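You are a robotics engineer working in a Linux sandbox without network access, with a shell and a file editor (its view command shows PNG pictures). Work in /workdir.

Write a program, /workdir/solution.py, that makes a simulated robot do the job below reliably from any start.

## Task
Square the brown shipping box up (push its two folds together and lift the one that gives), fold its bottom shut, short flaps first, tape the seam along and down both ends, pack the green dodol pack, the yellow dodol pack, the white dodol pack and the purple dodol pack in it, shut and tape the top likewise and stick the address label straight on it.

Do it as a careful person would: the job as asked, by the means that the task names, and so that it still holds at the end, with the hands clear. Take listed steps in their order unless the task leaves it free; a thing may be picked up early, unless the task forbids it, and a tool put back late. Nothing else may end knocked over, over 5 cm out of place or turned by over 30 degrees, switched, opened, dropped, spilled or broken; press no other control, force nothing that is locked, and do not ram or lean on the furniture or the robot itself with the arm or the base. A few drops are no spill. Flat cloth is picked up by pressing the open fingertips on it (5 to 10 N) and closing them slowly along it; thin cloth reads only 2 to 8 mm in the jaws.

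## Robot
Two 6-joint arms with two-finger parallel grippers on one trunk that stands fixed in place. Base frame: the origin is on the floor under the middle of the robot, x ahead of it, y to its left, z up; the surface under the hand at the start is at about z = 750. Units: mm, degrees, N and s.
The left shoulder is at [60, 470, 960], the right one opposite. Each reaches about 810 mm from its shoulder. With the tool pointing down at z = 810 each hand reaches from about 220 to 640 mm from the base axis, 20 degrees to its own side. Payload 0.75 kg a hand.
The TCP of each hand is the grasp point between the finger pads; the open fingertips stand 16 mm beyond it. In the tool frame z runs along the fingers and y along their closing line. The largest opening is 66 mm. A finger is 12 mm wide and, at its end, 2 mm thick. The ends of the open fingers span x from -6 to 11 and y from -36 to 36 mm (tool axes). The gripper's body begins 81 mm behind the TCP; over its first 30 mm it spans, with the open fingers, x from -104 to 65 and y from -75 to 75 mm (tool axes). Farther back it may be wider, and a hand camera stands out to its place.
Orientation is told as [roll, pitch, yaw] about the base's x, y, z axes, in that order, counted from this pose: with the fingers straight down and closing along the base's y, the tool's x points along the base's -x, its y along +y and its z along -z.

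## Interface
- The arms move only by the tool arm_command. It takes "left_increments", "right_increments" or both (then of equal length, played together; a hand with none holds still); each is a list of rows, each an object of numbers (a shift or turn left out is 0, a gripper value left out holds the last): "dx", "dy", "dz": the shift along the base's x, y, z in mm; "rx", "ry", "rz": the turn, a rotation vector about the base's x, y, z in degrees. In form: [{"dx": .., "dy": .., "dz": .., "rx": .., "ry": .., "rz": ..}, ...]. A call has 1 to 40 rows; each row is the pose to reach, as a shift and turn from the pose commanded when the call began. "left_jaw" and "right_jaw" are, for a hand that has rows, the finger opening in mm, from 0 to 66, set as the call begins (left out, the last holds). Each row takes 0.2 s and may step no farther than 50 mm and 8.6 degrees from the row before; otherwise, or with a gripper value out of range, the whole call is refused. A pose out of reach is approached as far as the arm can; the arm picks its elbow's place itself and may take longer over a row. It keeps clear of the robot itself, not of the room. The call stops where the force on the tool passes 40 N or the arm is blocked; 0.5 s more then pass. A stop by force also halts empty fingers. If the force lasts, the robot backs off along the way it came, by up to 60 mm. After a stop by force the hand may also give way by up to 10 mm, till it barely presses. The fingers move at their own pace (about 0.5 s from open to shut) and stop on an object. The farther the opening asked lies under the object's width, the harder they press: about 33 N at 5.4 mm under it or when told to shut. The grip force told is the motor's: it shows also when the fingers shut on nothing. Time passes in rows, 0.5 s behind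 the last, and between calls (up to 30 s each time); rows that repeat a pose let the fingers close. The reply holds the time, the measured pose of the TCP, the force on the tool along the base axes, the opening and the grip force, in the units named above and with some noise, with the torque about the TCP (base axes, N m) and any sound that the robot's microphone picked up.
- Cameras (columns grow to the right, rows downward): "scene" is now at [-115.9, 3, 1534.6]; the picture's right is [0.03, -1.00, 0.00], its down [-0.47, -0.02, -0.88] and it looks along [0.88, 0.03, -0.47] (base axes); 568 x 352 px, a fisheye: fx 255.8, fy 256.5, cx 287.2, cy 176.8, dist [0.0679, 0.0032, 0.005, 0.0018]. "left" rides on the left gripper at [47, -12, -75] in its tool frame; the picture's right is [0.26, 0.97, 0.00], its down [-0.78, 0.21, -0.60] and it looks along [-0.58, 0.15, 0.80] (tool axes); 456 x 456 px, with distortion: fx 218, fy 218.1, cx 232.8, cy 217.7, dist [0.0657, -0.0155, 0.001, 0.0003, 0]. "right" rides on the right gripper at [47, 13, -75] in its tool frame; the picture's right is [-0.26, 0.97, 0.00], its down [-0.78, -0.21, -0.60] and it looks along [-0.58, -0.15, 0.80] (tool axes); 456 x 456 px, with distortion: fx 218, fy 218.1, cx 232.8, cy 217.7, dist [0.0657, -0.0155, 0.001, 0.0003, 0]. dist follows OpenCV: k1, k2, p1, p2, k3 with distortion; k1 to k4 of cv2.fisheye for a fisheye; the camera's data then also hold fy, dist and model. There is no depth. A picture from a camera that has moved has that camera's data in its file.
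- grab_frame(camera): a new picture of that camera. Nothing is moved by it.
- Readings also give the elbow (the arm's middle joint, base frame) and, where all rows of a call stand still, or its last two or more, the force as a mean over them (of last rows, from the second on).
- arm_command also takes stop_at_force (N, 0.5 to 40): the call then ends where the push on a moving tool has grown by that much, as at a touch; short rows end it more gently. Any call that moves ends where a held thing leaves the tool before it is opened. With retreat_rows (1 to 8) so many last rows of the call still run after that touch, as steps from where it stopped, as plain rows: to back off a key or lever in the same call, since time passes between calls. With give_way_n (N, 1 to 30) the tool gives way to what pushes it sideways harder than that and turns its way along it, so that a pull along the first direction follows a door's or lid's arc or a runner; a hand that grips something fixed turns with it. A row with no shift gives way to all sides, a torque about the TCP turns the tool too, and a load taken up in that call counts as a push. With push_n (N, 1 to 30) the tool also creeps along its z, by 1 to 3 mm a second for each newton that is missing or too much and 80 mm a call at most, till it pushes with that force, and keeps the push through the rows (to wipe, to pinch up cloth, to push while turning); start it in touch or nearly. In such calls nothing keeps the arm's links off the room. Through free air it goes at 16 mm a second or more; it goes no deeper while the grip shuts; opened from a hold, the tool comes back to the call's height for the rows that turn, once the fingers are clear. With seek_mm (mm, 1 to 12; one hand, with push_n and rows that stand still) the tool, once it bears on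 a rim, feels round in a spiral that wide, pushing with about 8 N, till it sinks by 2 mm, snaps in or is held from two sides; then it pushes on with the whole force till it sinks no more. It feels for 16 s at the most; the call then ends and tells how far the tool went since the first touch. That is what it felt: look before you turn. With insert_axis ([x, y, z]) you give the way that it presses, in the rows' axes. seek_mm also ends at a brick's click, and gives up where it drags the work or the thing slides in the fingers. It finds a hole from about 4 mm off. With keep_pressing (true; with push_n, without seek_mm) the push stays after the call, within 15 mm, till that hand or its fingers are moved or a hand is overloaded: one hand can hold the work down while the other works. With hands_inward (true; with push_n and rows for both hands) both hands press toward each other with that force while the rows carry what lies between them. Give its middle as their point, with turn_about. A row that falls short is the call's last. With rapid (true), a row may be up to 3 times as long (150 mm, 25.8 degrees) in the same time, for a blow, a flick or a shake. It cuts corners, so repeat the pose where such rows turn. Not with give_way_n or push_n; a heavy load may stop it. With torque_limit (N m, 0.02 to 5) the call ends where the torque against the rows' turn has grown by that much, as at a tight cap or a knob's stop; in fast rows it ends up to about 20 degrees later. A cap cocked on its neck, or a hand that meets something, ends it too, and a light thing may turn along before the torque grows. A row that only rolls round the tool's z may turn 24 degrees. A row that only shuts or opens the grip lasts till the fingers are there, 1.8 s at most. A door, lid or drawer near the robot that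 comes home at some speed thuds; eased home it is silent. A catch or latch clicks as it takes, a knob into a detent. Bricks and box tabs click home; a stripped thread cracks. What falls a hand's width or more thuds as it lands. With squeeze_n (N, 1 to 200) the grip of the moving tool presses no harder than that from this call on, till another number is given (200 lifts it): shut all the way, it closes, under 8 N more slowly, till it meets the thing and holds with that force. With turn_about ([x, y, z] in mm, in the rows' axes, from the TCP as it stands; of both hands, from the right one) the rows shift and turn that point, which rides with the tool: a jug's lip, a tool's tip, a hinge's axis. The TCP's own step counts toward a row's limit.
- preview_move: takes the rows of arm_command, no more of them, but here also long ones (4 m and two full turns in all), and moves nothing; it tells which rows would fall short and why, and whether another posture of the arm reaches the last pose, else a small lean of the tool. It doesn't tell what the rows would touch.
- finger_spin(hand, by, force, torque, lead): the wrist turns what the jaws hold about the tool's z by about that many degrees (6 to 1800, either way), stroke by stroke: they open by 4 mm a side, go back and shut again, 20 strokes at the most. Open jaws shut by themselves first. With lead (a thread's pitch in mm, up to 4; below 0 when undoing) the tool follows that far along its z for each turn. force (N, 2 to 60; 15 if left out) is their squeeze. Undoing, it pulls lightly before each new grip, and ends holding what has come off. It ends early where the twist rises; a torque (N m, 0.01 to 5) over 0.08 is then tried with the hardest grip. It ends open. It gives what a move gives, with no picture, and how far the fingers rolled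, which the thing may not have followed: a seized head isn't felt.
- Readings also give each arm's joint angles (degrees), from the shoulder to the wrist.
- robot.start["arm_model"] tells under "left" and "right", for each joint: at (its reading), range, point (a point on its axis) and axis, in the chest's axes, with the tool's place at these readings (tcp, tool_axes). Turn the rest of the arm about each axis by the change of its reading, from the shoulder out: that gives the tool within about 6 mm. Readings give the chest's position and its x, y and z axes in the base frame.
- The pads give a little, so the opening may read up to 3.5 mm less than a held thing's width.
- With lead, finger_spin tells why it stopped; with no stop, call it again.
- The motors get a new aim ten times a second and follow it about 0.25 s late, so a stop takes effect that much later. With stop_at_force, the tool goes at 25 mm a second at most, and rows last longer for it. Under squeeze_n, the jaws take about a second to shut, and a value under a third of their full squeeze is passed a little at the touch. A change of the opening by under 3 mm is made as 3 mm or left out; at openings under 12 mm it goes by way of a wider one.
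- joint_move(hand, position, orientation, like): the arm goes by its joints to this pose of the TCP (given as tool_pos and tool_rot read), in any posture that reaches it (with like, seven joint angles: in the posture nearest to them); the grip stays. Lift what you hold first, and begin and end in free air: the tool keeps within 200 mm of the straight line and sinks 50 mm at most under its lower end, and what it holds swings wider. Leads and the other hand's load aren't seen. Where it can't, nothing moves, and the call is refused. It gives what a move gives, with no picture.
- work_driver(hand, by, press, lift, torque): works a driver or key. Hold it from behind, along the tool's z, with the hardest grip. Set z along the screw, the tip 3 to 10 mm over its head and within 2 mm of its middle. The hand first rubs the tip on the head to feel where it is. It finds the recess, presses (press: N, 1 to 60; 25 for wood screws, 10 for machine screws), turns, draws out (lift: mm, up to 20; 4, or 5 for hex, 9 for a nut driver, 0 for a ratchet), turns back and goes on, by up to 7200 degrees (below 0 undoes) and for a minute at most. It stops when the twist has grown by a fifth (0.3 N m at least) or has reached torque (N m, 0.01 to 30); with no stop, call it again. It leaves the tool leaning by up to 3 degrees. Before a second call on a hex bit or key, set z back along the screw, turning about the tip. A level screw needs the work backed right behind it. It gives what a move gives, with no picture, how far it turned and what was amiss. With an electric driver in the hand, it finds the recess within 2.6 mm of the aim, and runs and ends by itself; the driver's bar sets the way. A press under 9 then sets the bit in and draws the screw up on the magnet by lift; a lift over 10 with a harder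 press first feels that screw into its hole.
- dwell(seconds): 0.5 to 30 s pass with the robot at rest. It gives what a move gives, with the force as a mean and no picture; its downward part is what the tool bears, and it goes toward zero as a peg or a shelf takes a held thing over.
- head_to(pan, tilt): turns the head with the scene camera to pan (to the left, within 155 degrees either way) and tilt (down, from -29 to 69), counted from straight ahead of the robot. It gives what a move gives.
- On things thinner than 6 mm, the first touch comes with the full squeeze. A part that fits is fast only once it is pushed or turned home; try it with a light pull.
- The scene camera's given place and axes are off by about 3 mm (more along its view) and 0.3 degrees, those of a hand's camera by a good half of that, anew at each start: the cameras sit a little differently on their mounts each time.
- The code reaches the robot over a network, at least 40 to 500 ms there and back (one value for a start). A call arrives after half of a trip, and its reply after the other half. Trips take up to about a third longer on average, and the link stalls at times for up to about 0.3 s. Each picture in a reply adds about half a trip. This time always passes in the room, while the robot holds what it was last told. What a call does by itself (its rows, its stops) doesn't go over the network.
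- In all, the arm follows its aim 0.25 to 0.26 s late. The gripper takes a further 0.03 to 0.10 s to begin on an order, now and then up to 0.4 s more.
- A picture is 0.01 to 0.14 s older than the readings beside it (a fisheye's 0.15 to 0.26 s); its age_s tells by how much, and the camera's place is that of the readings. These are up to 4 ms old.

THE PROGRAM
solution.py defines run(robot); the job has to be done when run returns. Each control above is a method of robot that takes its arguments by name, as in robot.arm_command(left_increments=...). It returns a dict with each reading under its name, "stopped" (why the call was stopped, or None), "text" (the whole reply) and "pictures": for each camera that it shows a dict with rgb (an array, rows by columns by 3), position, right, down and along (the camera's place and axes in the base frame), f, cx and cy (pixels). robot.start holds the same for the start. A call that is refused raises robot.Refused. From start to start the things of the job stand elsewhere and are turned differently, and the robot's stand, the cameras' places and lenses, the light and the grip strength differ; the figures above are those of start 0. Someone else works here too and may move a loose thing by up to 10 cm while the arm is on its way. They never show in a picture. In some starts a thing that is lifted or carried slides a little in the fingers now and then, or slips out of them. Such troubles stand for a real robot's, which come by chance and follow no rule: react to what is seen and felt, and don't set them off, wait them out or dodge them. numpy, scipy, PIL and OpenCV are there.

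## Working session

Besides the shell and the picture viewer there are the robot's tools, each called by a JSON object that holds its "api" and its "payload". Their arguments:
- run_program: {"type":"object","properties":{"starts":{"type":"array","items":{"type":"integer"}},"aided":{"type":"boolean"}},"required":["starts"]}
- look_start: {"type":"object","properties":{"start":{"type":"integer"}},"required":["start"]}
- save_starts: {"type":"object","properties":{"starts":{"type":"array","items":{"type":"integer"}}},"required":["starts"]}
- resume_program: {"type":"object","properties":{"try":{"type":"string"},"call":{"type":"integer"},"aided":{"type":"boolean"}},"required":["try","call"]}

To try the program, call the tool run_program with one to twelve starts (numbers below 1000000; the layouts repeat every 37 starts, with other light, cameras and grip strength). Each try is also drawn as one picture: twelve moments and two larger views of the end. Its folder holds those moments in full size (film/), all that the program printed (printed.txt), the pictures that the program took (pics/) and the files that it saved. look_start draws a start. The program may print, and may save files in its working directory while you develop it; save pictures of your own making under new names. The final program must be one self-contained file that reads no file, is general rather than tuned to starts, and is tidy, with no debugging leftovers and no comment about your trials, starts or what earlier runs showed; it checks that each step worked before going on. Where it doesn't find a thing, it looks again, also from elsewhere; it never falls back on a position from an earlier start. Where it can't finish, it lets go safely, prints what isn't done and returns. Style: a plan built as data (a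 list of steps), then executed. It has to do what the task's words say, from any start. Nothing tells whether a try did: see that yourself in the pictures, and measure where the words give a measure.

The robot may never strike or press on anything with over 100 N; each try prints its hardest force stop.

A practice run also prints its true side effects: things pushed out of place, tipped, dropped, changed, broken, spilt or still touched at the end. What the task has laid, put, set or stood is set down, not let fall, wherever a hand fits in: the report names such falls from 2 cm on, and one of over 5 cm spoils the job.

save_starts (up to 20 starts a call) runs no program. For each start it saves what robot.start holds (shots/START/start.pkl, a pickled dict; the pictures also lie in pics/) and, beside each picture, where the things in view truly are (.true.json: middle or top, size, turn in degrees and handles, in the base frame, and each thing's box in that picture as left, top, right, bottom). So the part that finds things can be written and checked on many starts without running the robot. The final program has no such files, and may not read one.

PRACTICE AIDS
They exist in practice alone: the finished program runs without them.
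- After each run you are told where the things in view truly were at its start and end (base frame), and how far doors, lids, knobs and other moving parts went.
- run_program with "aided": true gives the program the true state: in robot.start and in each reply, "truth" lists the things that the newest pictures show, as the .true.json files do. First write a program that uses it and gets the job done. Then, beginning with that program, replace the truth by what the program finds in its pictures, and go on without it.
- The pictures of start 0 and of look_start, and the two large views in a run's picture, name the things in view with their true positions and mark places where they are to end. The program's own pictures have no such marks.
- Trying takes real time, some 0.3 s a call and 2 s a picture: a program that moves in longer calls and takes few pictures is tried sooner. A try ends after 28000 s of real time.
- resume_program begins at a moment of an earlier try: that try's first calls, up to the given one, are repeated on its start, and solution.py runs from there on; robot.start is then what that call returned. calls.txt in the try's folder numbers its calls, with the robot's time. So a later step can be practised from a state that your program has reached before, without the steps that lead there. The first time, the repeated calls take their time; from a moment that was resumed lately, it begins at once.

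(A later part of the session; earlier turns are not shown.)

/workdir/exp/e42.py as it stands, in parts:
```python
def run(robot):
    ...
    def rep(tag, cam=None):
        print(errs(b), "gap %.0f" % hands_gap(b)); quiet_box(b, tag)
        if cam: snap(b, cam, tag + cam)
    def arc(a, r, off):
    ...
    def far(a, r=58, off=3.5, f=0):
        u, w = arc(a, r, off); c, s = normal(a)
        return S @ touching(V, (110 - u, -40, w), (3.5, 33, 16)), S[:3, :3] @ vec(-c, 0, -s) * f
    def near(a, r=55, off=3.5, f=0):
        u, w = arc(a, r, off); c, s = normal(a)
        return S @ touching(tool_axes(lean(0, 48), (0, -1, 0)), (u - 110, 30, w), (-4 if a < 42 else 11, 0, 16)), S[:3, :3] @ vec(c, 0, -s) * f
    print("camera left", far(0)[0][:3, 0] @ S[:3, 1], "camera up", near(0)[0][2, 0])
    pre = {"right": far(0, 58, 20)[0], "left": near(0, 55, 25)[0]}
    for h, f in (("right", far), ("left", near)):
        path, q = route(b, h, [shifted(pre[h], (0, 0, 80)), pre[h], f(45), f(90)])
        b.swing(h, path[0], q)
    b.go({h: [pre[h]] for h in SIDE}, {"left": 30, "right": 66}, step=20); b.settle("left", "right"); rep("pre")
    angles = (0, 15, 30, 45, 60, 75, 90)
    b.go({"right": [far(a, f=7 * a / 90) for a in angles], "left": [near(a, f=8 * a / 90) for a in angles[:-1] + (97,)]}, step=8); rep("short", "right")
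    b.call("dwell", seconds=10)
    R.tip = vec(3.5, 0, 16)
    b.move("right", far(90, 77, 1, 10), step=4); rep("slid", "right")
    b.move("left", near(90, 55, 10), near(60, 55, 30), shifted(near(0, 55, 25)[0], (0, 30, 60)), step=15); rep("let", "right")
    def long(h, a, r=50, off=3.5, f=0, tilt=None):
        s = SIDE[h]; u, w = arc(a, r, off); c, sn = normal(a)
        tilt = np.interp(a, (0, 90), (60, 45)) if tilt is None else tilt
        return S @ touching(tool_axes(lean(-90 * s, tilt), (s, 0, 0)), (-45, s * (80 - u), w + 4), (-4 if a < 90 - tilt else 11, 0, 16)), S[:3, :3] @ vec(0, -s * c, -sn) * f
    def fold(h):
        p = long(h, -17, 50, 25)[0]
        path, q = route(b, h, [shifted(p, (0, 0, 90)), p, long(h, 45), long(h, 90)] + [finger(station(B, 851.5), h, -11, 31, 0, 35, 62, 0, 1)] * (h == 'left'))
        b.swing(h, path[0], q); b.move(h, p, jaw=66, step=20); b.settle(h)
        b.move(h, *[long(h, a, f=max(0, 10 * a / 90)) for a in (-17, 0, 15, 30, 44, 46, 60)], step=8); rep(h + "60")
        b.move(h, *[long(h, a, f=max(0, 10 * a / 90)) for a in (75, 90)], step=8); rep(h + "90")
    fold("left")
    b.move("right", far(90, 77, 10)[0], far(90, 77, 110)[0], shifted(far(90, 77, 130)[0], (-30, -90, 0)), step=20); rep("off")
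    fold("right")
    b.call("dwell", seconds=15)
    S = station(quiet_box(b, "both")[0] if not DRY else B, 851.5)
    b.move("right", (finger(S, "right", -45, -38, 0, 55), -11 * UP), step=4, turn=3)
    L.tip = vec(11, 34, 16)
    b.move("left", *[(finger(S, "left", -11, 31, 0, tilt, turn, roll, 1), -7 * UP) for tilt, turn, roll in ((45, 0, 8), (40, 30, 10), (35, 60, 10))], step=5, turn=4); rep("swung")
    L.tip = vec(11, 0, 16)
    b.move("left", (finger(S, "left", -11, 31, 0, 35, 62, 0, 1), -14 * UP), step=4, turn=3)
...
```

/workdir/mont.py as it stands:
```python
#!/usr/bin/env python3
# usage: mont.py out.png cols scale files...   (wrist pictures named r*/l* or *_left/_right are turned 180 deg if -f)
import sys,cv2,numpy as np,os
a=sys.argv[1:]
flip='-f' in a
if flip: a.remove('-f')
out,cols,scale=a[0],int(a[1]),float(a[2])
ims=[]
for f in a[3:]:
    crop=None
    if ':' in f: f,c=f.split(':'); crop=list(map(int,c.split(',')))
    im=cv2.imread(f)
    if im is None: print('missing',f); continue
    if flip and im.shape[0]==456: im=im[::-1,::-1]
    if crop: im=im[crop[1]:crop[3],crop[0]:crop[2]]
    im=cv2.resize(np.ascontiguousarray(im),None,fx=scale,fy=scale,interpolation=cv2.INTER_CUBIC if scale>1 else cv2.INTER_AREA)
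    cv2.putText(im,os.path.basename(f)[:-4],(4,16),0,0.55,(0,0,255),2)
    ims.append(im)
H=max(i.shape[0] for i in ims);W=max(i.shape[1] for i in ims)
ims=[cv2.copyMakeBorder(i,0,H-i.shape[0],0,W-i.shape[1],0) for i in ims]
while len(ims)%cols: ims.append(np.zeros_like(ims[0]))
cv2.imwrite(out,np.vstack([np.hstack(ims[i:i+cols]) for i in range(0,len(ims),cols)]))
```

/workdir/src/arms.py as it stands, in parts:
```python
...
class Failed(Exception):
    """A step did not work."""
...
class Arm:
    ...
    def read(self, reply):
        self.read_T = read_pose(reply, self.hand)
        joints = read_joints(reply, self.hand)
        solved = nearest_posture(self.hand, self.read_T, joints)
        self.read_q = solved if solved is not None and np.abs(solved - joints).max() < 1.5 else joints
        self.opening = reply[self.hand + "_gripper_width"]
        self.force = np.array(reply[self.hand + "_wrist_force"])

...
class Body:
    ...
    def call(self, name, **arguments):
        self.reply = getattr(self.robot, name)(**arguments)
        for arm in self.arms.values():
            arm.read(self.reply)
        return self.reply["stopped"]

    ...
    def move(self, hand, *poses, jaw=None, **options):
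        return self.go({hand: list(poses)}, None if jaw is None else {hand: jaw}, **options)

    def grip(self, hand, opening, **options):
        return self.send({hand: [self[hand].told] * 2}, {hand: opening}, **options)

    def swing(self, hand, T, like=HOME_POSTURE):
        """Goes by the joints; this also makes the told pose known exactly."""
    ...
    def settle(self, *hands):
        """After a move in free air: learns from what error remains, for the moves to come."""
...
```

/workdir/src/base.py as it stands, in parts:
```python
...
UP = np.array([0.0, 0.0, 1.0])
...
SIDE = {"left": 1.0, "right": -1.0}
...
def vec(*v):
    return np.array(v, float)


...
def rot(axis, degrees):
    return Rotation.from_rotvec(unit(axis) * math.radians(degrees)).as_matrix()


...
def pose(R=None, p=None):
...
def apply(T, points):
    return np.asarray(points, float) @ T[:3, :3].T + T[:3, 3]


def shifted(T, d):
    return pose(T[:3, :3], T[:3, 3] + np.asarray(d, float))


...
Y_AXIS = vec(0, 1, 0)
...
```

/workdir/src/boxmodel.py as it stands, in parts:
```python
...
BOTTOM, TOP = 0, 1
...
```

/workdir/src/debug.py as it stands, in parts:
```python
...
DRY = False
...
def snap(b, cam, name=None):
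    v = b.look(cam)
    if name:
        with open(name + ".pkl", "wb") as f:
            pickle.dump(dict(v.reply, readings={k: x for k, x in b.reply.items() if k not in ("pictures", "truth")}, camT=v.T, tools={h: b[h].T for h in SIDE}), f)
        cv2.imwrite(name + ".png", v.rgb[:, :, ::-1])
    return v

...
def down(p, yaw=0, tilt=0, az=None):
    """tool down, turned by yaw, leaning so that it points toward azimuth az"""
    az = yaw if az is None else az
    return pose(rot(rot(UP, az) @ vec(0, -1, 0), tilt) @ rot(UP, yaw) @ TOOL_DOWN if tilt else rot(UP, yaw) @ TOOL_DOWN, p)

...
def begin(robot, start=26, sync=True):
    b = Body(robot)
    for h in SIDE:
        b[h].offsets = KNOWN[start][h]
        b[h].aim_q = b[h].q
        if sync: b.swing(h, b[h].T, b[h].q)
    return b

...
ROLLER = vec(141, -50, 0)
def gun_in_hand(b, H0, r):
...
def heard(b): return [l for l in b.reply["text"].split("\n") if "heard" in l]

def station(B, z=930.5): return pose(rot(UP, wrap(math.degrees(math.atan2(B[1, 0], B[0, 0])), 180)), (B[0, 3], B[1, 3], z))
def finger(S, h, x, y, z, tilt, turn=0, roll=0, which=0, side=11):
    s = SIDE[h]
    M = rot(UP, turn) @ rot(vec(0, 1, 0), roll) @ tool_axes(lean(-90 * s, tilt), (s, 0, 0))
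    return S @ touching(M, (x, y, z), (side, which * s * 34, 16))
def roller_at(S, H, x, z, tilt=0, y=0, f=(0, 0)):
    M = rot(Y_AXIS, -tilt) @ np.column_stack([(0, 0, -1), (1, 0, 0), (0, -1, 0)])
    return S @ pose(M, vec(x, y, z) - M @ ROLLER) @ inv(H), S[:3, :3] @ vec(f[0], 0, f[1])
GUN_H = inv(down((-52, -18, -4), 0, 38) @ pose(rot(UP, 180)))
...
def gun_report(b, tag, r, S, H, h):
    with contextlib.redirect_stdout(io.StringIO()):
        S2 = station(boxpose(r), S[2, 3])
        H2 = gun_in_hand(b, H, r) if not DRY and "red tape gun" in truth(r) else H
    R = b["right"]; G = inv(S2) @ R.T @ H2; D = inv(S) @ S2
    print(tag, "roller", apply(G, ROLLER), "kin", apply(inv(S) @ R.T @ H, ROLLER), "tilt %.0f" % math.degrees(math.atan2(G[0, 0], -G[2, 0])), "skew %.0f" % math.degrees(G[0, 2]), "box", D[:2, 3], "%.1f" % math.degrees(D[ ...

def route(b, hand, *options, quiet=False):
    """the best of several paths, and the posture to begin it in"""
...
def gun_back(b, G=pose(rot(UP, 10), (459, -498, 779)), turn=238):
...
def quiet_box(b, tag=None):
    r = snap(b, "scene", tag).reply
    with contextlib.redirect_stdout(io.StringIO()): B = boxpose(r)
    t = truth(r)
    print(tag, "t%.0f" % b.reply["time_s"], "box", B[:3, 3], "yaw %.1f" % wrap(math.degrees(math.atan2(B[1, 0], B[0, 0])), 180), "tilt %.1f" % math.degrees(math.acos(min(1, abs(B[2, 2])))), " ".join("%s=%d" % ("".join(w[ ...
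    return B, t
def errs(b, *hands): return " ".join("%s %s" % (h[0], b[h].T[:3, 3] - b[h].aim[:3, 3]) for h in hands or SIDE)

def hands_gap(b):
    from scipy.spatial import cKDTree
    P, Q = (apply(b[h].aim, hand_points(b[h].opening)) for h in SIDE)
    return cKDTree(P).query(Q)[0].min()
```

{"api": "resume_program", "payload": {"try": "050_start26", "call": 333, "aided": true}}

```text
start 26: the program ran to its end; ended at 1015 s after 44 calls; force stops 5, the hardest at 47 N; side effects: order back top is still touched; picture: runs/051_start26/film.png
truly, at the start (base frame, mm): brown shipping box middle [440.0, -97.0, 752.0], turned -90.0 degrees; green dodol pack middle [346.0, 207.0, 768.0], turned -170.0 degrees; brown shipping box inside top [398.0, -97.0, 833.0], turned -90.0 degrees; yellow dodol pack middle [330.0, 98.0, 768.0], turned 0.0 degrees; white dodol pack middle [467.0, 196.0, 768.0], turned -100.0 degrees; purple dodol pack middle [448.0, 98.0, 768.0], turned 6.0 degrees; address label middle [563.0, 158.0, 825.0], turned -90.0 degrees; brown shipping box left bottom flap middle [355.0, -67.0, 758.0], turned to 0.0 degrees (shut 90.0, open 0.0); brown shipping box front bottom flap middle [351.0, -97.0, 752.0], turned to 0.0 degrees (shut 90.0, open 0.0); brown shipping box left wall middle [440.0, -67.0, 758.0], turned to 2.0 degrees (shut 90.0, open 0.0); brown shipping box back bottom flap middle [351.0, -257.0, 761.0], turned to 0.0 degrees (shut 90.0, open 0.0); brown shipping box back wall middle [440.0, -257.0, 761.0], turned to 178.0 degrees (shut 90.0, open 0.0); brown shipping box left top flap middle [525.0, -67.0, 758.0], turned to 0.0 degrees (shut 90.0, open 0.0); brown shipping box front top flap middle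 [529.0, -97.0, 752.0], turned to 0.0 degrees (shut 90.0, open 0.0); brown shipping box back top flap middle [529.0, -257.0, 761.0], turned to 0.0 degrees (shut 90.0, open 0.0); label feeder middle [601.0, 158.0, 787.0], turned -90.0 degrees
truly, at the end (base frame, mm): brown shipping box middle [377.0, -218.0, 800.0], turned 158.0 degrees; green dodol pack middle [461.0, -165.0, 775.0], turned 159.0 degrees; brown shipping box inside top [407.0, -142.0, 758.0], turned 158.0 degrees; yellow dodol pack middle [375.0, -131.0, 775.0], turned -21.0 degrees; white dodol pack middle [457.0, -163.0, 811.0], turned 158.0 degrees; purple dodol pack middle [449.0, 111.0, 768.0], turned 2.0 degrees; address label middle [563.0, 158.0, 825.0], turned -90.0 degrees; brown shipping box back top flap middle [435.0, -69.0, 889.0], turned to 4.9 degrees (shut 90.0, open 0.0); brown shipping box back wall middle [436.0, -66.0, 800.0], turned to 90.4 degrees (shut 90.0, open 0.0); brown shipping box front top flap middle [376.0, -221.0, 889.0], turned to -3.5 degrees (shut 90.0, open 0.0); brown shipping box right top flap middle [337.0, -114.0, 861.0], turned to 65.9 degrees (shut 90.0, open 0.0); brown shipping box back bottom flap middle [421.0, -103.0, 752.0], turned to 90.0 degrees (shut 90.0, open 0.0); brown shipping box right wall middle [302.0, -101.0, 800.0], turned to 89.6 degrees (shut 90.0, open 0.0); brown shipping box left top flap middle [479.0, -171.0, 867.0], turned to 56.7 degrees (shut 90.0, open 0.0); brown shipping box right bottom flap middle [340.0, -116.0, 755.0], turned to 89.7 degrees (shut 90.0, open 0.0); brown shipping box left bottom flap middle [472.0, -168.0, 755.0], turned to 89.7 degrees (shut 90.0, open 0.0)
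truly, parts that move: brown shipping box left bottom flap turns from 90 (shut) to 0 (open) degrees: 0 at the start, 0 to 91.2 on the way, 89.7 at the end; brown shipping box front bottom flap turns from 90 (shut) to 0 (open) degrees: 0 at the start, 0 to 90.4 on the way, 90 at the end; brown shipping box left wall turns from 90 (shut) to 0 (open) degrees: 2 at the start, 2 to 89.4 on the way, 89.4 at the end; brown shipping box back bottom flap turns from 90 (shut) to 0 (open) degrees: 0 at the start, 0 to 90.4 on the way, 90 at the end; brown shipping box back wall turns from 90 (shut) to 0 (open) degrees: 178 at the start, 90.4 to 178 on the way, 90.4 at the end; brown shipping box left top flap turns from 90 (shut) to 0 (open) degrees: 0 at the start, 0 to 96.4 on the way, 56.7 at the end; brown shipping box front top flap turns from 90 (shut) to 0 (open) degrees: 0 at the start, -37.4 to 4 on the way, -3.5 at the end; brown shipping box back top flap turns from 90 (shut) to 0 (open) degrees: 0 at the start, -16.9 to 10.4 on the way, 4.9 at the end
7.4 800. ] yaw -24.6 tilt 0.0 btf=-16 ftf=-18 ltf=0 rtf=0
l [-0.1  0.7 -1.3] r [ 0.2 -0.1  0.4] gap 35
short t930 box [399.5 -54.4 800. ] yaw -26.0 tilt 0.0 btf=-16 ftf=-18 ltf=90 rtf=109
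l [-1.1 -1.  -2.2] r [ 0.7 -1.7 -5.4] gap 25
slid t944 box [399.5 -54.4 800. ] yaw -26.0 tilt 0.0 btf=-16 ftf=-18 ltf=96 rtf=110
l [ 1.   0.7 -0.6] r [-0.3 -1.7 -4.9] gap 93
let t949 box [399.6 -54.5 800. ] yaw -26.1 tilt 0.0 ftf=-18 ltf=95 rtf=95
left option 0 score 20 [  28.2   30.4   80.2   62.6   76.9 -106.4] [59.9 35.4 81.4 -8.7 28.7 13.7] min|q5| 25
l [-8.4 -4.  -4.5] r [-1.4 -1.8 -2.8] gap 26
left60 t959 box [ 364.3 -103.7  800. ] yaw -7.1 tilt 0.0 btf=10 ftf=-18 ltf=95 rtf=78
l [ -0.1   4.9 -11.9] r [-1.4 -1.7 -2.4] gap 24
left90 t961 box [ 364.  -108.8  800. ] yaw -5.9 tilt 0.0 btf=3 ftf=-18 ltf=95 rtf=69
l [  0.6   4.6 -12.2] r [-0.4 -0.9  0.6] gap 109
off t965 box [ 364.  -108.6  800. ] yaw -6.0 tilt 0.0 btf=3 ftf=-18 ltf=56 rtf=66
right option 0 score 17 [ 41.6 -13.  140.6 -76.1 -21.1  62.7] [ 50.3  17.3 118.9 -88.8 -10.6  78. ] min|q5| 11
stopped: stopped in row 5 (right hand): the force on the tool passed its limit at 40 N (the readings are from after the stop); the commanded pose is now the measured one
stopped: stopped in row 11 (right hand): the force on the tool passed its limit at 40 N (the readings are from after the stop); the commanded pose is now the measured one
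l [ 10.9  11.5 -12.1] r [ 0.2 -0.2  0.2] gap 94
right60 t976 box [ 380.2 -101.4  800. ] yaw -6.3 tilt 0.0 btf=3 ftf=-4 ltf=56 rtf=66
stopped: stopped in row 9 (right hand): the force on the tool passed its limit at 40 N (the readings are from after the stop); the commanded pose is now the measured one
l [ 29.   25.1 -12. ] r [-0.2  0.1  0.8] gap 42
right90 t981 box [397.4 -83.9 800. ] yaw -17.0 tilt 0.0 btf=3 ftf=3 ltf=56 rtf=65
both t997 box [397.6 -83.6 800. ] yaw -16.9 tilt 0.0 btf=3 ftf=3 ltf=56 rtf=65
stopped: stopped in row 9 (right hand): the force on the tool passed its limit at 47 N (the readings are from after the stop); the commanded pose is now the measured one
l [-0.3  0.3  0.5] r [-2.2  2.  12.7] gap 118
swung t1005 box [409.5 -83.9 800. ] yaw -17.6 tilt 0.0 btf=3 ftf=-37 ltf=56 rtf=65
stopped: stopped in row 21 (left hand): the force on the tool passed its limit at 40 N (the readings are from after the stop); the commanded pose is now the measured one
l [2.3 1.4 0.3] r [11.8  6.1 44.5] gap 97
held t1015 box [ 406.2 -142.   800. ] yaw -21.4 tilt 0.0 btf=4 ftf=-3 ltf=56 rtf=65
```

```bash
cd /workdir; python3 - <<'E'
s=open('exp/e42.py').read()
s=s.replace("(110 - u, -40, w)","(110 - u, -50, w)").replace("(u - 110, 30, w)","(u - 110, 25, w)")
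s=s.replace("near(a, f=8 * a / 90) for a in angles[:-1] + (97,)]","near(a, f=6 * a / 90) for a in angles[:-1] + (95,)]")
s=s.replace('''    def long(h, a, r=50, off=3.5, f=0, tilt=None):
        s = SIDE[h]; u, w''','''    b.move("right", far(90, 77, -8, 20), step=4); rep("deep")
    def long(h, a, r=None, off=3.5, f=0, tilt=None):
        r = np.interp(a, (35, 80), (72, 50)) if r is None else r
        x = np.interp(a, (50, 90), (0, -45))
        s = SIDE[h]; u, w''')
s=s.replace("(-45, s * (80 - u), w + 4)","(x, s * (80 - u), w + 4)").replace("long(h, -17, 50, 25)","long(h, -17, 72, 25)")
s=s.replace('''        b.move(h, *[long(h, a, f=max(0, 10 * a / 90)) for a in (-17, 0, 15, 30, 44, 46, 60)], step=8); rep(h + "60")
        b.move(h, *[long(h, a, f=max(0, 10 * a / 90)) for a in (75, 90)], step=8); rep(h + "90")''','''        for part in ((-17, 0, 15), (30,), (44, 46, 60), (75, 90)):
            if b.move(h, *[long(h, a, f=max(0, (12 if h == "left" else 10) * a / 90)) for a in part], step=8): raise Failed("stop")
            B2 = rep(h + str(part[-1]))
            if not DRY and np.linalg.norm(B2[:2, 3] - B[:2, 3]) > 15: raise Failed("moved")''')
s=s.replace('''print(errs(b), "gap %.0f" % hands_gap(b)); quiet_box(b, tag)
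        if cam: snap(b, cam, tag + cam)''','''print(errs(b), "gap %.0f" % hands_gap(b)); B = quiet_box(b, tag)[0]
        if cam: snap(b, cam, tag + cam)
        return B''')
s=s.replace('''    b.move("right", far(90, 77, 10)[0]''','''    b.move("left", long("left", 90, f=18))
    b.move("right", far(90, 77, 10)[0]''')
s=s.replace(', "right")\n    b.call','); b.call').replace('rep("slid", "right")','rep("slid")')
open('exp/e42.py','w').write(s)
E
./mk.sh src/base.py src/cam.py src/boxmodel.py src/arms.py src/clear.py src/debug.py exp/e42.py; python3 dry.py runs/050_start26/white.pkl | grep -v "box \[" | cut -c1-170; python3 mont.py v/a.png 3 1 runs/051_start26/letright.png runs/051_start26/let.png:140,40,420,260 runs/051_start26/left60.png:140,40,420,260
```

```text
built
camera left 1.0 camera up 0.7431448254773942
right option 0 score 12 [ 38.6  34.8  50.3   0.   94.9 153.2] [ 46.8  32.7  80.1   0.   67.1 161.4] min|q5| 67
left option 0 score 20 [ 77.6  10.8 102.1 -53.3  47.7 -96.3] [ 70.2  32.4  98.7 -73.   33.7 -75.8] min|q5| 34
l [-1.8 -0.7  0.5] r [-0.4  0.7  2.3] gap 175
l [ 0.2 -3.3  1.5] r [-0.9  0.2 -1.7] gap 39
l [ 0.2 -3.3  1.5] r [ 0.7  2.  11.1] gap 29
l [-1.4  2.4 15.1] r [ 0.7  2.  11.1] gap 97
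l [-1.4  2.4 15.1] r [ -3.8  -3.2 -11.1] gap 98
left option 0 score 19 [ 27.2  38.5  61.7  60.7  82.7 -97.6] [59.8 35.3 81.5 -8.7 28.6 13.6] min|q5| 25
l [ -5.7 -10.8  10.7] r [ -3.8  -3.2 -11.1] gap 53
l [-13.1 -15.6   9.5] r [ -3.8  -3.2 -11.1] gap 36
l [-17.8 -13.7  18.6] r [ -3.8  -3.2 -11.1] gap 21
l [0.6 0.3 8. ] r [ -3.8  -3.2 -11.1] gap 30
l [-1.1  3.4 -2.3] r [ 0.3 -2.7 13.6] gap 118
right option 0 score 16 [ 31.4 -12.7 135.3 -94.  -29.1  75.9] [ 50.3  17.4 118.8 -89.  -10.6  78.2] min|q5| 11
l [-1.1  3.4 -2.3] r [2.1 5.4 5.9] gap 102
l [-1.1  3.4 -2.3] r [0.9 6.5 5.8] gap 83
l [-1.1  3.4 -2.3] r [-0.5  5.5  2.6] gap 55
l [-1.1  3.4 -2.3] r [ 0.   0.4 -3.1] gap 39
l [ 1.3 -4.6 16. ] r [-0.9 -4.  -7.3] gap 19
l [-1.9  0.5 -5.6] r [ 0.7 -2.1 11.9] gap 21
dry ok, t 998.7000000000002
```

View /workdir/v/a.png

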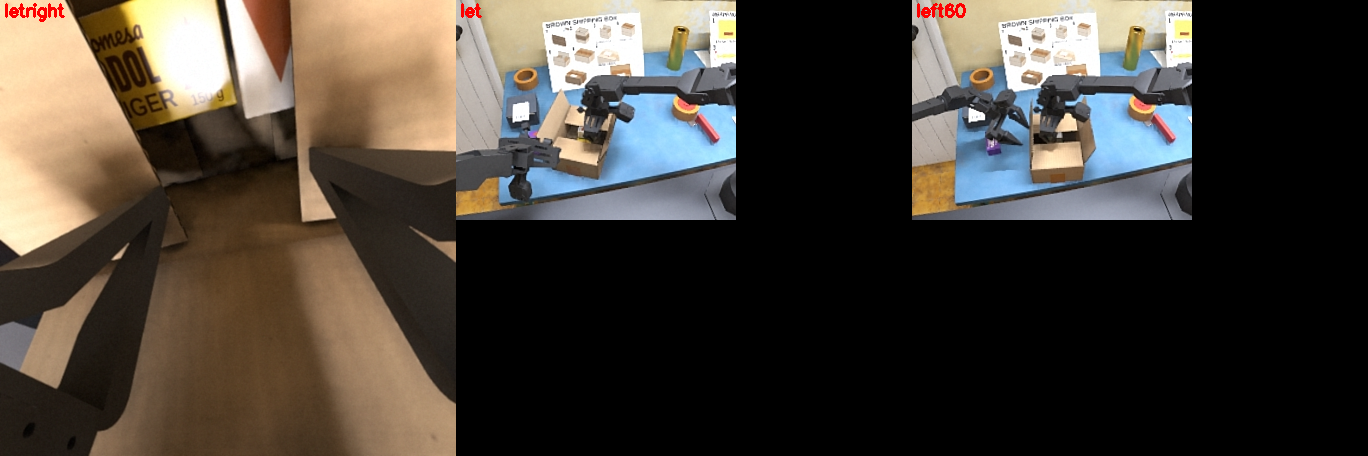

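{"api": "resume_program", "payload": {"try": "050_start26", "call": 333, "aided": true}}

```text
start 26: the program crashed; ended at 986 s after 38 calls; force stops 0; side effects: order back top is still touched; order front top is still touched; picture: runs/052_start26/film.png
truly, at the start (base frame, mm): brown shipping box middle [440.0, -97.0, 752.0], turned -90.0 degrees; green dodol pack middle [346.0, 207.0, 768.0], turned -170.0 degrees; brown shipping box inside top [398.0, -97.0, 833.0], turned -90.0 degrees; yellow dodol pack middle [330.0, 98.0, 768.0], turned 0.0 degrees; white dodol pack middle [467.0, 196.0, 768.0], turned -100.0 degrees; purple dodol pack middle [448.0, 98.0, 768.0], turned 6.0 degrees; address label middle [563.0, 158.0, 825.0], turned -90.0 degrees; brown shipping box left bottom flap middle [355.0, -67.0, 758.0], turned to 0.0 degrees (shut 90.0, open 0.0); brown shipping box front bottom flap middle [351.0, -97.0, 752.0], turned to 0.0 degrees (shut 90.0, open 0.0); brown shipping box left wall middle [440.0, -67.0, 758.0], turned to 2.0 degrees (shut 90.0, open 0.0); brown shipping box back bottom flap middle [351.0, -257.0, 761.0], turned to 0.0 degrees (shut 90.0, open 0.0); brown shipping box back wall middle [440.0, -257.0, 761.0], turned to 178.0 degrees (shut 90.0, open 0.0); brown shipping box left top flap middle [525.0, -67.0, 758.0], turned to 0.0 degrees (shut 90.0, open 0.0); brown shipping box front top flap middle [529.0, -97.0, 752.0], turned to 0.0 degrees (shut 90.0, open 0.0); brown shipping box back top flap middle [529.0, -257.0, 761.0], turned to 0.0 degrees (shut 90.0, open 0.0); label feeder middle [601.0, 158.0, 787.0], turned -90.0 degrees
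truly, at the end (base frame, mm): brown shipping box middle [373.0, -120.0, 800.0], turned 147.0 degrees; green dodol pack middle [467.0, -85.0, 775.0], turned 147.0 degrees; brown shipping box inside top [418.0, -52.0, 758.0], turned 147.0 degrees; yellow dodol pack middle [394.0, -34.0, 775.0], turned -33.0 degrees; white dodol pack middle [464.0, -83.0, 811.0], turned 146.0 degrees; purple dodol pack middle [449.0, 111.0, 768.0], turned 2.0 degrees; address label middle [563.0, 158.0, 825.0], turned -90.0 degrees; brown shipping box right top flap middle [358.0, -12.0, 844.0], turned to 90.0 degrees (shut 90.0, open 0.0); brown shipping box front top flap middle [391.0, -93.0, 873.0], turned to 52.8 degrees (shut 90.0, open 0.0); brown shipping box back top flap middle [440.0, -17.0, 848.0], turned to 90.3 degrees (shut 90.0, open 0.0); brown shipping box right wall middle [324.0, 10.0, 800.0], turned to 89.4 degrees (shut 90.0, open 0.0); brown shipping box right bottom flap middle [358.0, -12.0, 755.0], turned to 89.7 degrees (shut 90.0, open 0.0); brown shipping box left top flap middle [477.0, -91.0, 844.0], turned to 90.0 degrees (shut 90.0, open 0.0); brown shipping box back wall middle [462.0, 17.0, 800.0], turned to 90.6 degrees (shut 90.0, open 0.0); brown shipping box back bottom flap middle [440.0, -17.0, 752.0], turned to 90.0 degrees (shut 90.0, open 0.0); brown shipping box front bottom flap middle [396.0, -86.0, 752.0], turned to 90.0 degrees (shut 90.0, open 0.0)
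truly, parts that move: brown shipping box left bottom flap turns from 90 (shut) to 0 (open) degrees: 0 at the start, 0 to 90.1 on the way, 89.8 at the end; brown shipping box front bottom flap turns from 90 (shut) to 0 (open) degrees: 0 at the start, 0 to 90.4 on the way, 90 at the end; brown shipping box left wall turns from 90 (shut) to 0 (open) degrees: 2 at the start, 2 to 89.4 on the way, 89.4 at the end; brown shipping box back bottom flap turns from 90 (shut) to 0 (open) degrees: 0 at the start, 0 to 90.4 on the way, 90 at the end; brown shipping box back wall turns from 90 (shut) to 0 (open) degrees: 178 at the start, 90.6 to 178 on the way, 90.6 at the end; brown shipping box left top flap turns from 90 (shut) to 0 (open) degrees: 0 at the start, 0 to 100.3 on the way, 90 at the end; brown shipping box front top flap turns from 90 (shut) to 0 (open) degrees: 0 at the start, -23.7 to 52.8 on the way, 52.8 at the end; brown shipping box back top flap turns from 90 (shut) to 0 (open) degrees: 0 at the start, -16.9 to 90.8 on the way, 90.3 at the end
3.3  47.8 -96.3] [ 70.3  32.5  98.6 -73.   33.8 -75.8] min|q5| 34
l [-1.7 -0.5 -0.9] r [ 0.3  0.7 -0.1] gap 175
pre t925 box [400.  -57.4 800. ] yaw -24.6 tilt 0.0 btf=-16 ftf=-18 ltf=0 rtf=0
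l [1.8 0.2 2.4] r [ 0.5 -0.8  0.8] gap 39
short t930 box [399.1 -54.8 800. ] yaw -25.5 tilt 0.0 btf=-16 ftf=-18 ltf=89 rtf=101
l [ 1.1 -1.3  1.4] r [ 0.8 -2.9 -6. ] gap 29
slid t943 box [399.1 -54.7 800. ] yaw -25.6 tilt 0.0 btf=-16 ftf=-18 ltf=97 rtf=103
l [ 1.   0.7 -1.3] r [-0.4 -2.3 -5.3] gap 97
let t948 box [399.1 -54.7 800. ] yaw -25.6 tilt 0.0 ftf=-18 ltf=96 rtf=96
l [ 0.3  1.8 -0.8] r [-0.4 -2.4 -2. ] gap 97
deep t950 box [399.  -54.8 800. ] yaw -25.5 tilt 0.1 ftf=-18 ltf=100 rtf=100
left option 0 score 19 [ 27.2  38.5  61.7  60.7  82.6 -97.6] [59.9 35.4 81.4 -8.7 28.7 13.7] min|q5| 25
l [ 0.4 -0.5 -0.2] r [ 2.9 -3.  -1.8] gap 53
left15 t959 box [414.5 -55.6 800.5] yaw -34.9 tilt 0.3 btf=26 ftf=-23 ltf=100 rtf=100
l [-4.4 -2.9 -3.6] r [ 2.4 -3.9 -2. ] gap 36
left30 t961 box [413.9 -55.8 801. ] yaw -34.7 tilt 0.7 btf=45 ftf=-21 ltf=100 rtf=100
l [-9.9 -8.4  1.6] r [ 2.1 -3.7 -2.1] gap 21
left60 t964 box [413.  -56.2 800. ] yaw -34.5 tilt 0.0 btf=63 ftf=-22 ltf=100 rtf=100
l [-4.1 -3.  -3.4] r [ 2.1 -3.6 -2.1] gap 30
left90 t966 box [413. -56. 800.] yaw -34.6 tilt 0.0 btf=90 ftf=-22 ltf=100 rtf=100
l [-4.  -1.  -3.6] r [ 0.4 -0.6 -0.5] gap 118
off t972 box [413.  -55.8 800. ] yaw -34.5 tilt 0.0 btf=90 ftf=-18 ltf=90 rtf=90
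right option 0 score 16 [ 31.3 -12.7 135.4 -94.  -29.2  75.9] [ 50.3  17.3 118.9 -88.8 -10.6  78. ] min|q5| 11
l [-3.8 -0.5 -3.6] r [-0.1 -0.  -1.4] gap 102
right15 t981 box [413.  -55.5 800. ] yaw -34.4 tilt 0.0 btf=90 ftf=13 ltf=90 rtf=90
l [-3.2  0.1 -3.7] r [ 0.1 -0.4 -1. ] gap 83
right30 t983 box [414.1 -54.9 800. ] yaw -34.3 tilt 0.0 btf=90 ftf=27 ltf=90 rtf=90
l [-0.7  2.1 -3.5] r [ 4.4 -1.6  1.5] gap 55
right60 t986 box [417.5 -51.4 800. ] yaw -33.2 tilt 0.0 btf=90 ftf=52 ltf=90 rtf=90
Traceback (most recent call last):
  File "solution.py", line 733, in run
    fold("right")
    ~~~~^^^^^^^^^
  File "solution.py", line 729, in fold
    if not DRY and np.linalg.norm(B2[:2, 3] - B[:2, 3]) > 15: raise Failed("moved")
                                                              ^^^^^^^^^^^^^^^^^^^^^
<run_path>.Failed: moved
```

```bash
cd /workdir
cat >> src/debug.py <<'E'

def gun_pick(b, G=pose(rot(UP, 10), (459, -498, 779)), turn=238):
    R = b["right"]
    grasp = G @ down((-52, -18, -4), 180)
    def held(p, yaw, at): M = rot(UP, yaw) @ rot(Y_AXIS, p) @ GUN_H[:3, :3].T; return pose(M, at)
    path = [shifted(grasp, (0, 0, 70)), grasp] + [shifted(grasp, G[:3, :3] @ vec(193 * (1 - math.cos(a)), 0, 193 * math.sin(a))) for a in (0.25, 0.5, 0.75)] + [held(38, 10 + turn * t, (450, -500 + 80 * t, 1000 + 50 * t)) for t in np.linspace(0, 1, 6)] + [held(85, 10 + turn, (500, -330, 1100))]
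    path, q = route(b, "right", path)
    b.move("right", shifted(R.aim, (0, -80, 90)), jaw=46)
    b.swing("right", shifted(path[0], (0, 0, 120)), q)
    b.move("right", path[0]); b.settle("right"); snap(b, "right", "gun0"); b.move("right", grasp, step=15)
    b.grip("right", 0); print("gun grip", R.opening)
    R.load = (0.25, vec(50, 0, 45)); b.move("right", *path[2:5], step=12)
    R.load = (0.4, vec(50, 0, 45)); b.move("right", path[5], step=12)
    b.move("right", *path[6:], step=25, turn=7)
    return GUN_H if DRY else gun_in_hand(b, GUN_H, snap(b, "scene", "gun3").reply)
E
cat > exp/e43.py <<'E'

def run(robot):
    b = begin(robot, sync=False)
    R, L = b["right"], b["left"]
    B, t = quiet_box(b, "open")
    S = station(B, 851.5)
    b.swing("left", (finger(S, "left", -35, 31, 0, 45), -16 * UP), L.q)
    b.swing("right", R.T, R.q)
    b.move("right", (finger(S, "right", -20, -36, 16, 48), -7 * UP), (finger(S, "right", -45, -34, 0, 47), -10 * UP), step=6)
    b.call("dwell", seconds=15)
    S = station(quiet_box(b, "both")[0], 851.5)
    b.move("right", (finger(S, "right", -45, -38, 0, 55), -11 * UP), step=4, turn=3)
    L.tip = vec(11, 34, 16)
    b.move("left", *[(finger(S, "left", -11, 31, 0, tilt, turn, roll, 1), -7 * UP) for tilt, turn, roll in ((45, 0, 8), (40, 30, 10), (35, 60, 10))], step=5, turn=4)
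    L.tip = vec(11, 0, 16)
    b.move("left", (finger(S, "left", -11, 31, 0, 35, 62, 0, 1), -14 * UP), step=4, turn=3)
    b.move("right", finger(S, "right", -45, -38, 12, 55), finger(S, "right", -45, -80, 70, 55), step=12)
    S = station(quiet_box(b, "held")[0], 851.5)
    H = gun_pick(b)
    R.tip = apply(H, ROLLER)
    at = lambda *a, **k: roller_at(S, H, *a, **k)
    def step(tag, *poses, **kw):
        if b.move("right", *poses, **dict(dict(step=6, turn=3, hold=2), **kw)): raise Failed("stop")
        h = heard(b); r = snap(b, "scene", tag).reply
        if not DRY: gun_report(b, tag, r, S, H, h)
    b.move("right", at(150, 40, 0, -130), at(150, -20, 0, 0), at(145, -58), turn=5); b.settle("right")
    step("touch", at(130, -58), at(124, -58), at(124, -58, f=(-7, 0)))
    step("up", at(124, -12, f=(-7, 0)))
    step("top", at(124, -2, f=(-5, 0)), at(121, 7, f=(-4, -4)), at(113, 10, f=(-2, -6)), at(100, 10, 3, f=(-1, -8)), at(35, 10, 10, f=(-1, -8)))
    b.swing("left", finger(S, "left", -11, 31, 3, 35, 62, 0, 1), L.q)
    b.move("left", finger(S, "left", -11, 31, 15, 35, 62, 0, 1), finger(S, "left", 10, 90, 40, 50, 30), step=12)
    step("free", at(-30, 10, 30, f=(0, -6)), at(-80, 10, 50, f=(0, -6)))
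    S = station(quiet_box(b, "mid")[0], 851.5)
    hold = lambda z: finger(S, "left", 45, 8, z, 50, 25)
    b.move("left", hold(25), hold(0), (hold(0), -16 * UP), step=8)
    step("edge2", at(-112, 10, 52, f=(0, -6)), at(-118, 8, 52, f=(0, -4)), at(-127, 0, 54, f=(0, -1)), at(-127, -5, 55))
    step("wall", at(-123.5, -6, 55), at(-123.5, -8, 55, f=(2, 0)), at(-123.5, -25, 55, f=(3, 0)), at(-123.5, -42, 55, f=(5, 0)), at(-123.5, -60, 55, f=(6, 0)))
    step("t40", at(-124, -60, 40, f=(3, 0)), at(-128, -60, 30, f=(3, 0)))
    step("away", at(-150, -60, 30), at(-160, 20, 20, -30), at(-160, 60, 20, -160), step=15)
    b.move("left", hold(30), shifted(hold(100), (-30, 130, 0)))
    gun_back(b)
    quiet_box(b, "end")
E
./mk.sh src/base.py src/cam.py src/boxmodel.py src/arms.py src/clear.py src/debug.py exp/e43.py; python3 dry.py runs/052_start26/right60.pkl | grep -v "box \[" | cut -c1-170; tail -3 runs/052_start26/calls.txt
```

```text
built
right option 0 score 3 [ -8.9  13.1 117.2   0.   49.7 161.1] [  0.7   5.   88.3  45.4  71.3 -76.6] min|q5| 38
gun grip 0.0
dry ok, t 1118.1999999999998
369 983.1 s grab_frame
370 985.5 s arm_command
371 985.9 s grab_frame
```

{"api": "resume_program", "payload": {"try": "052_start26", "call": 371, "aided": true}}

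```text
start 26: the program crashed; ended at 1087 s after 36 calls; force stops 0; side effects: order back top is still touched; order front top is still touched; order gun is still touched; picture: runs/053_start26/film.png
truly, at the start (base frame, mm): brown shipping box middle [440.0, -97.0, 752.0], turned -90.0 degrees; green dodol pack middle [346.0, 207.0, 768.0], turned -170.0 degrees; brown shipping box inside top [398.0, -97.0, 833.0], turned -90.0 degrees; yellow dodol pack middle [330.0, 98.0, 768.0], turned 0.0 degrees; white dodol pack middle [467.0, 196.0, 768.0], turned -100.0 degrees; purple dodol pack middle [448.0, 98.0, 768.0], turned 6.0 degrees; address label middle [563.0, 158.0, 825.0], turned -90.0 degrees; brown shipping box left bottom flap middle [355.0, -67.0, 758.0], turned to 0.0 degrees (shut 90.0, open 0.0); brown shipping box front bottom flap middle [351.0, -97.0, 752.0], turned to 0.0 degrees (shut 90.0, open 0.0); brown shipping box left wall middle [440.0, -67.0, 758.0], turned to 2.0 degrees (shut 90.0, open 0.0); brown shipping box back bottom flap middle [351.0, -257.0, 761.0], turned to 0.0 degrees (shut 90.0, open 0.0); brown shipping box back wall middle [440.0, -257.0, 761.0], turned to 178.0 degrees (shut 90.0, open 0.0); brown shipping box left top flap middle [525.0, -67.0, 758.0], turned to 0.0 degrees (shut 90.0, open 0.0); brown shipping box front top flap middle [529.0, -97.0, 752.0], turned to 0.0 degrees (shut 90.0, open 0.0); brown shipping box back top flap middle [529.0, -257.0, 761.0], turned to 0.0 degrees (shut 90.0, open 0.0); label feeder middle [601.0, 158.0, 787.0], turned -90.0 degrees
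truly, at the end (base frame, mm): brown shipping box middle [276.0, -53.0, 800.0], turned 145.0 degrees; green dodol pack middle [369.0, -20.0, 775.0], turned 146.0 degrees; yellow dodol pack middle [300.0, 32.0, 775.0], turned -36.0 degrees; white dodol pack middle [366.0, -18.0, 811.0], turned 145.0 degrees; purple dodol pack middle [449.0, 111.0, 768.0], turned 2.0 degrees; address label middle [563.0, 158.0, 825.0], turned -90.0 degrees; brown shipping box left top flap middle [380.0, -27.0, 844.0], turned to 89.6 degrees (shut 90.0, open 0.0); brown shipping box back top flap middle [345.0, 49.0, 850.0], turned to 87.3 degrees (shut 90.0, open 0.0); brown shipping box front top flap middle [299.0, -20.0, 850.0], turned to 87.6 degrees (shut 90.0, open 0.0); red tape gun middle [281.0, 33.0, 989.0], turned -58.0 degrees; brown shipping box left wall middle [414.0, -49.0, 800.0], turned to 89.4 degrees (shut 90.0, open 0.0); brown shipping box back wall middle [368.0, 82.0, 800.0], turned to 90.6 degrees (shut 90.0, open 0.0); brown shipping box right top flap middle [264.0, 55.0, 844.0], turned to 89.6 degrees (shut 90.0, open 0.0); brown shipping box left bottom flap middle [380.0, -27.0, 755.0], turned to 89.7 degrees (shut 90.0, open 0.0); brown shipping box back bottom flap middle [345.0, 49.0, 752.0], turned to 90.0 degrees (shut 90.0, open 0.0); brown shipping box front bottom flap middle [299.0, -20.0, 752.0], turned to 90.0 degrees (shut 90.0, open 0.0)
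truly, parts that move: brown shipping box left bottom flap turns from 90 (shut) to 0 (open) degrees: 0 at the start, 0 to 90.1 on the way, 89.7 at the end; brown shipping box front bottom flap turns from 90 (shut) to 0 (open) degrees: 0 at the start, 0 to 90.4 on the way, 90 at the end; brown shipping box left wall turns from 90 (shut) to 0 (open) degrees: 2 at the start, 2 to 89.4 on the way, 89.4 at the end; brown shipping box back bottom flap turns from 90 (shut) to 0 (open) degrees: 0 at the start, 0 to 90.4 on the way, 90 at the end; brown shipping box back wall turns from 90 (shut) to 0 (open) degrees: 178 at the start, 90.6 to 178 on the way, 90.6 at the end; brown shipping box left top flap turns from 90 (shut) to 0 (open) degrees: 0 at the start, 0 to 100.3 on the way, 89.6 at the end; brown shipping box front top flap turns from 90 (shut) to 0 (open) degrees: 0 at the start, -23.7 to 90.3 on the way, 87.6 at the end; brown shipping box back top flap turns from 90 (shut) to 0 (open) degrees: 0 at the start, -16.9 to 90.8 on the way, 87.3 at the end
open t986 box [417.5 -51.4 800. ] yaw -33.2 tilt 0.0 btf=90 ftf=52 ltf=90 rtf=90
both t1008 box [424.  -48.9 800. ] yaw -35.3 tilt 0.0 btf=90 ftf=90 ltf=90 rtf=90
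held t1019 box [424.  -48.9 800. ] yaw -35.3 tilt 0.0 btf=89 ftf=89 ltf=89 rtf=89
right option 0 score 3 [ -8.9  13.1 117.2   0.   49.7 161.1] [  0.7   5.   88.3  45.4  71.3 -76.6] min|q5| 38
gun grip 21.7
in hand [-9.4 12.7 -1.7 -1.7 -0.2  0.8] 0.3
touch roller [123.4   0.7 -63.9] kin [102.4   6.9 -59.9] tilt 8 skew 8 box [-0.1  0. ] -0.0 ['heard: rip'] dq [ 1.4 -3.2 -0.2  1.6  0.1  2.6]
up roller [123.3   1.3 -17.4] kin [101.3   6.8 -14. ] tilt 8 skew 8 box [-0.1  0. ] -0.0 ['heard: rip, snap, rip, rip'] dq [ 1.3 -3.7 -0.9  1.6  0.1  3.2]
top roller [116.3  -8.3   4.9] kin [41.7 -1.2  4.2] tilt 18 skew 6 box [-52.   -6.4] -0.0 ['heard: rip'] dq [ 0.8 -2.4 -0.3  0.4 -0.1  1.7]
free roller [47.7 -8.  13.5] kin [-83.1  -2.6   4.2] tilt 54 skew 0 box [-119.9   -7.3] 0.8 [] dq [ 0.2 -0.5 -0.7 -1.   0.   0.2]
mid t1079 box [321.9  14.5 800. ] yaw -34.5 tilt 0.0 btf=87 ftf=87 ltf=89 rtf=89
Traceback (most recent call last):
  File "solution.py", line 731, in run
    step("edge2", at(-112, 10, 52, f=(0, -6)), at(-118, 8, 52, f=(0, -4)), at(-127, 0, 54, f=(0, -1)), at(-127, -5, 55))
    ~~~~^^^^^^^^^^^^^^^^^^^^^^^^^^^^^^^^^^^^^^^^^^^^^^^^^^^^^^^^^^^^^^^^^^^^^^^^^^^^^^^^^^^^^^^^^^^^^^^^^^^^^^^^^^^^^^^^
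  File "solution.py", line 718, in step
    if b.move("right", *poses, **dict(dict(step=6, turn=3, hold=2), **kw)): raise Failed("stop")
       ~~~~~~^^^^^^^^^^^^^^^^^^^^^^^^^^^^^^^^^^^^^^^^^^^^^^^^^^^^^^^^^^^^^
  File "solution.py", line 424, in move
    return self.go({hand: list(poses)}, None if jaw is None else {hand: jaw}, **options)
           ~~~~~~~^^^^^^^^^^^^^^^^^^^^^^^^^^^^^^^^^^^^^^^^^^^^^^^^^^^^^^^^^^^^^^^^^^^^^^
  File "solution.py", line 419, in go
    raise Failed(f"the {hand} hand cannot follow a path to {rows[hand][-1][0][:3, 3].round()}")
<run_path>.Failed: the right hand cannot follow a path to [104. 181. 986.]
```

```bash
cd /workdir; ls runs/031_start26/*.png runs/053_start26/*.png | tr '\n' ' '; python3 mont.py v/a.png 3 1 runs/053_start26/gun0.png runs/031_start26/gun1.png runs/031_start26/gun3.png; python3 mont.py v/b.png 3 2 runs/053_start26/gun3.png:200,30,440,210 runs/053_start26/touch.png:180,30,420,210 runs/053_start26/top.png:180,30,420,210
```

```text
runs/031_start26/both.png runs/031_start26/film.png runs/031_start26/gun0.png runs/031_start26/gun1.png runs/031_start26/gun2.png runs/031_start26/gun3.png runs/031_start26/held.png runs/031_start26/s0.png runs/031_start26/s1.png runs/031_start26/s2.png runs/031_start26/s3.png runs/031_start26/swung.png runs/031_start26/sync.png runs/053_start26/both.png runs/053_start26/film.png runs/053_start26/free.png runs/053_start26/gun0.png runs/053_start26/gun3.png runs/053_start26/held.png runs/053_start26/mid.png runs/053_start26/open.png runs/053_start26/top.png runs/053_start26/touch.png runs/053_start26/up.png 
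```

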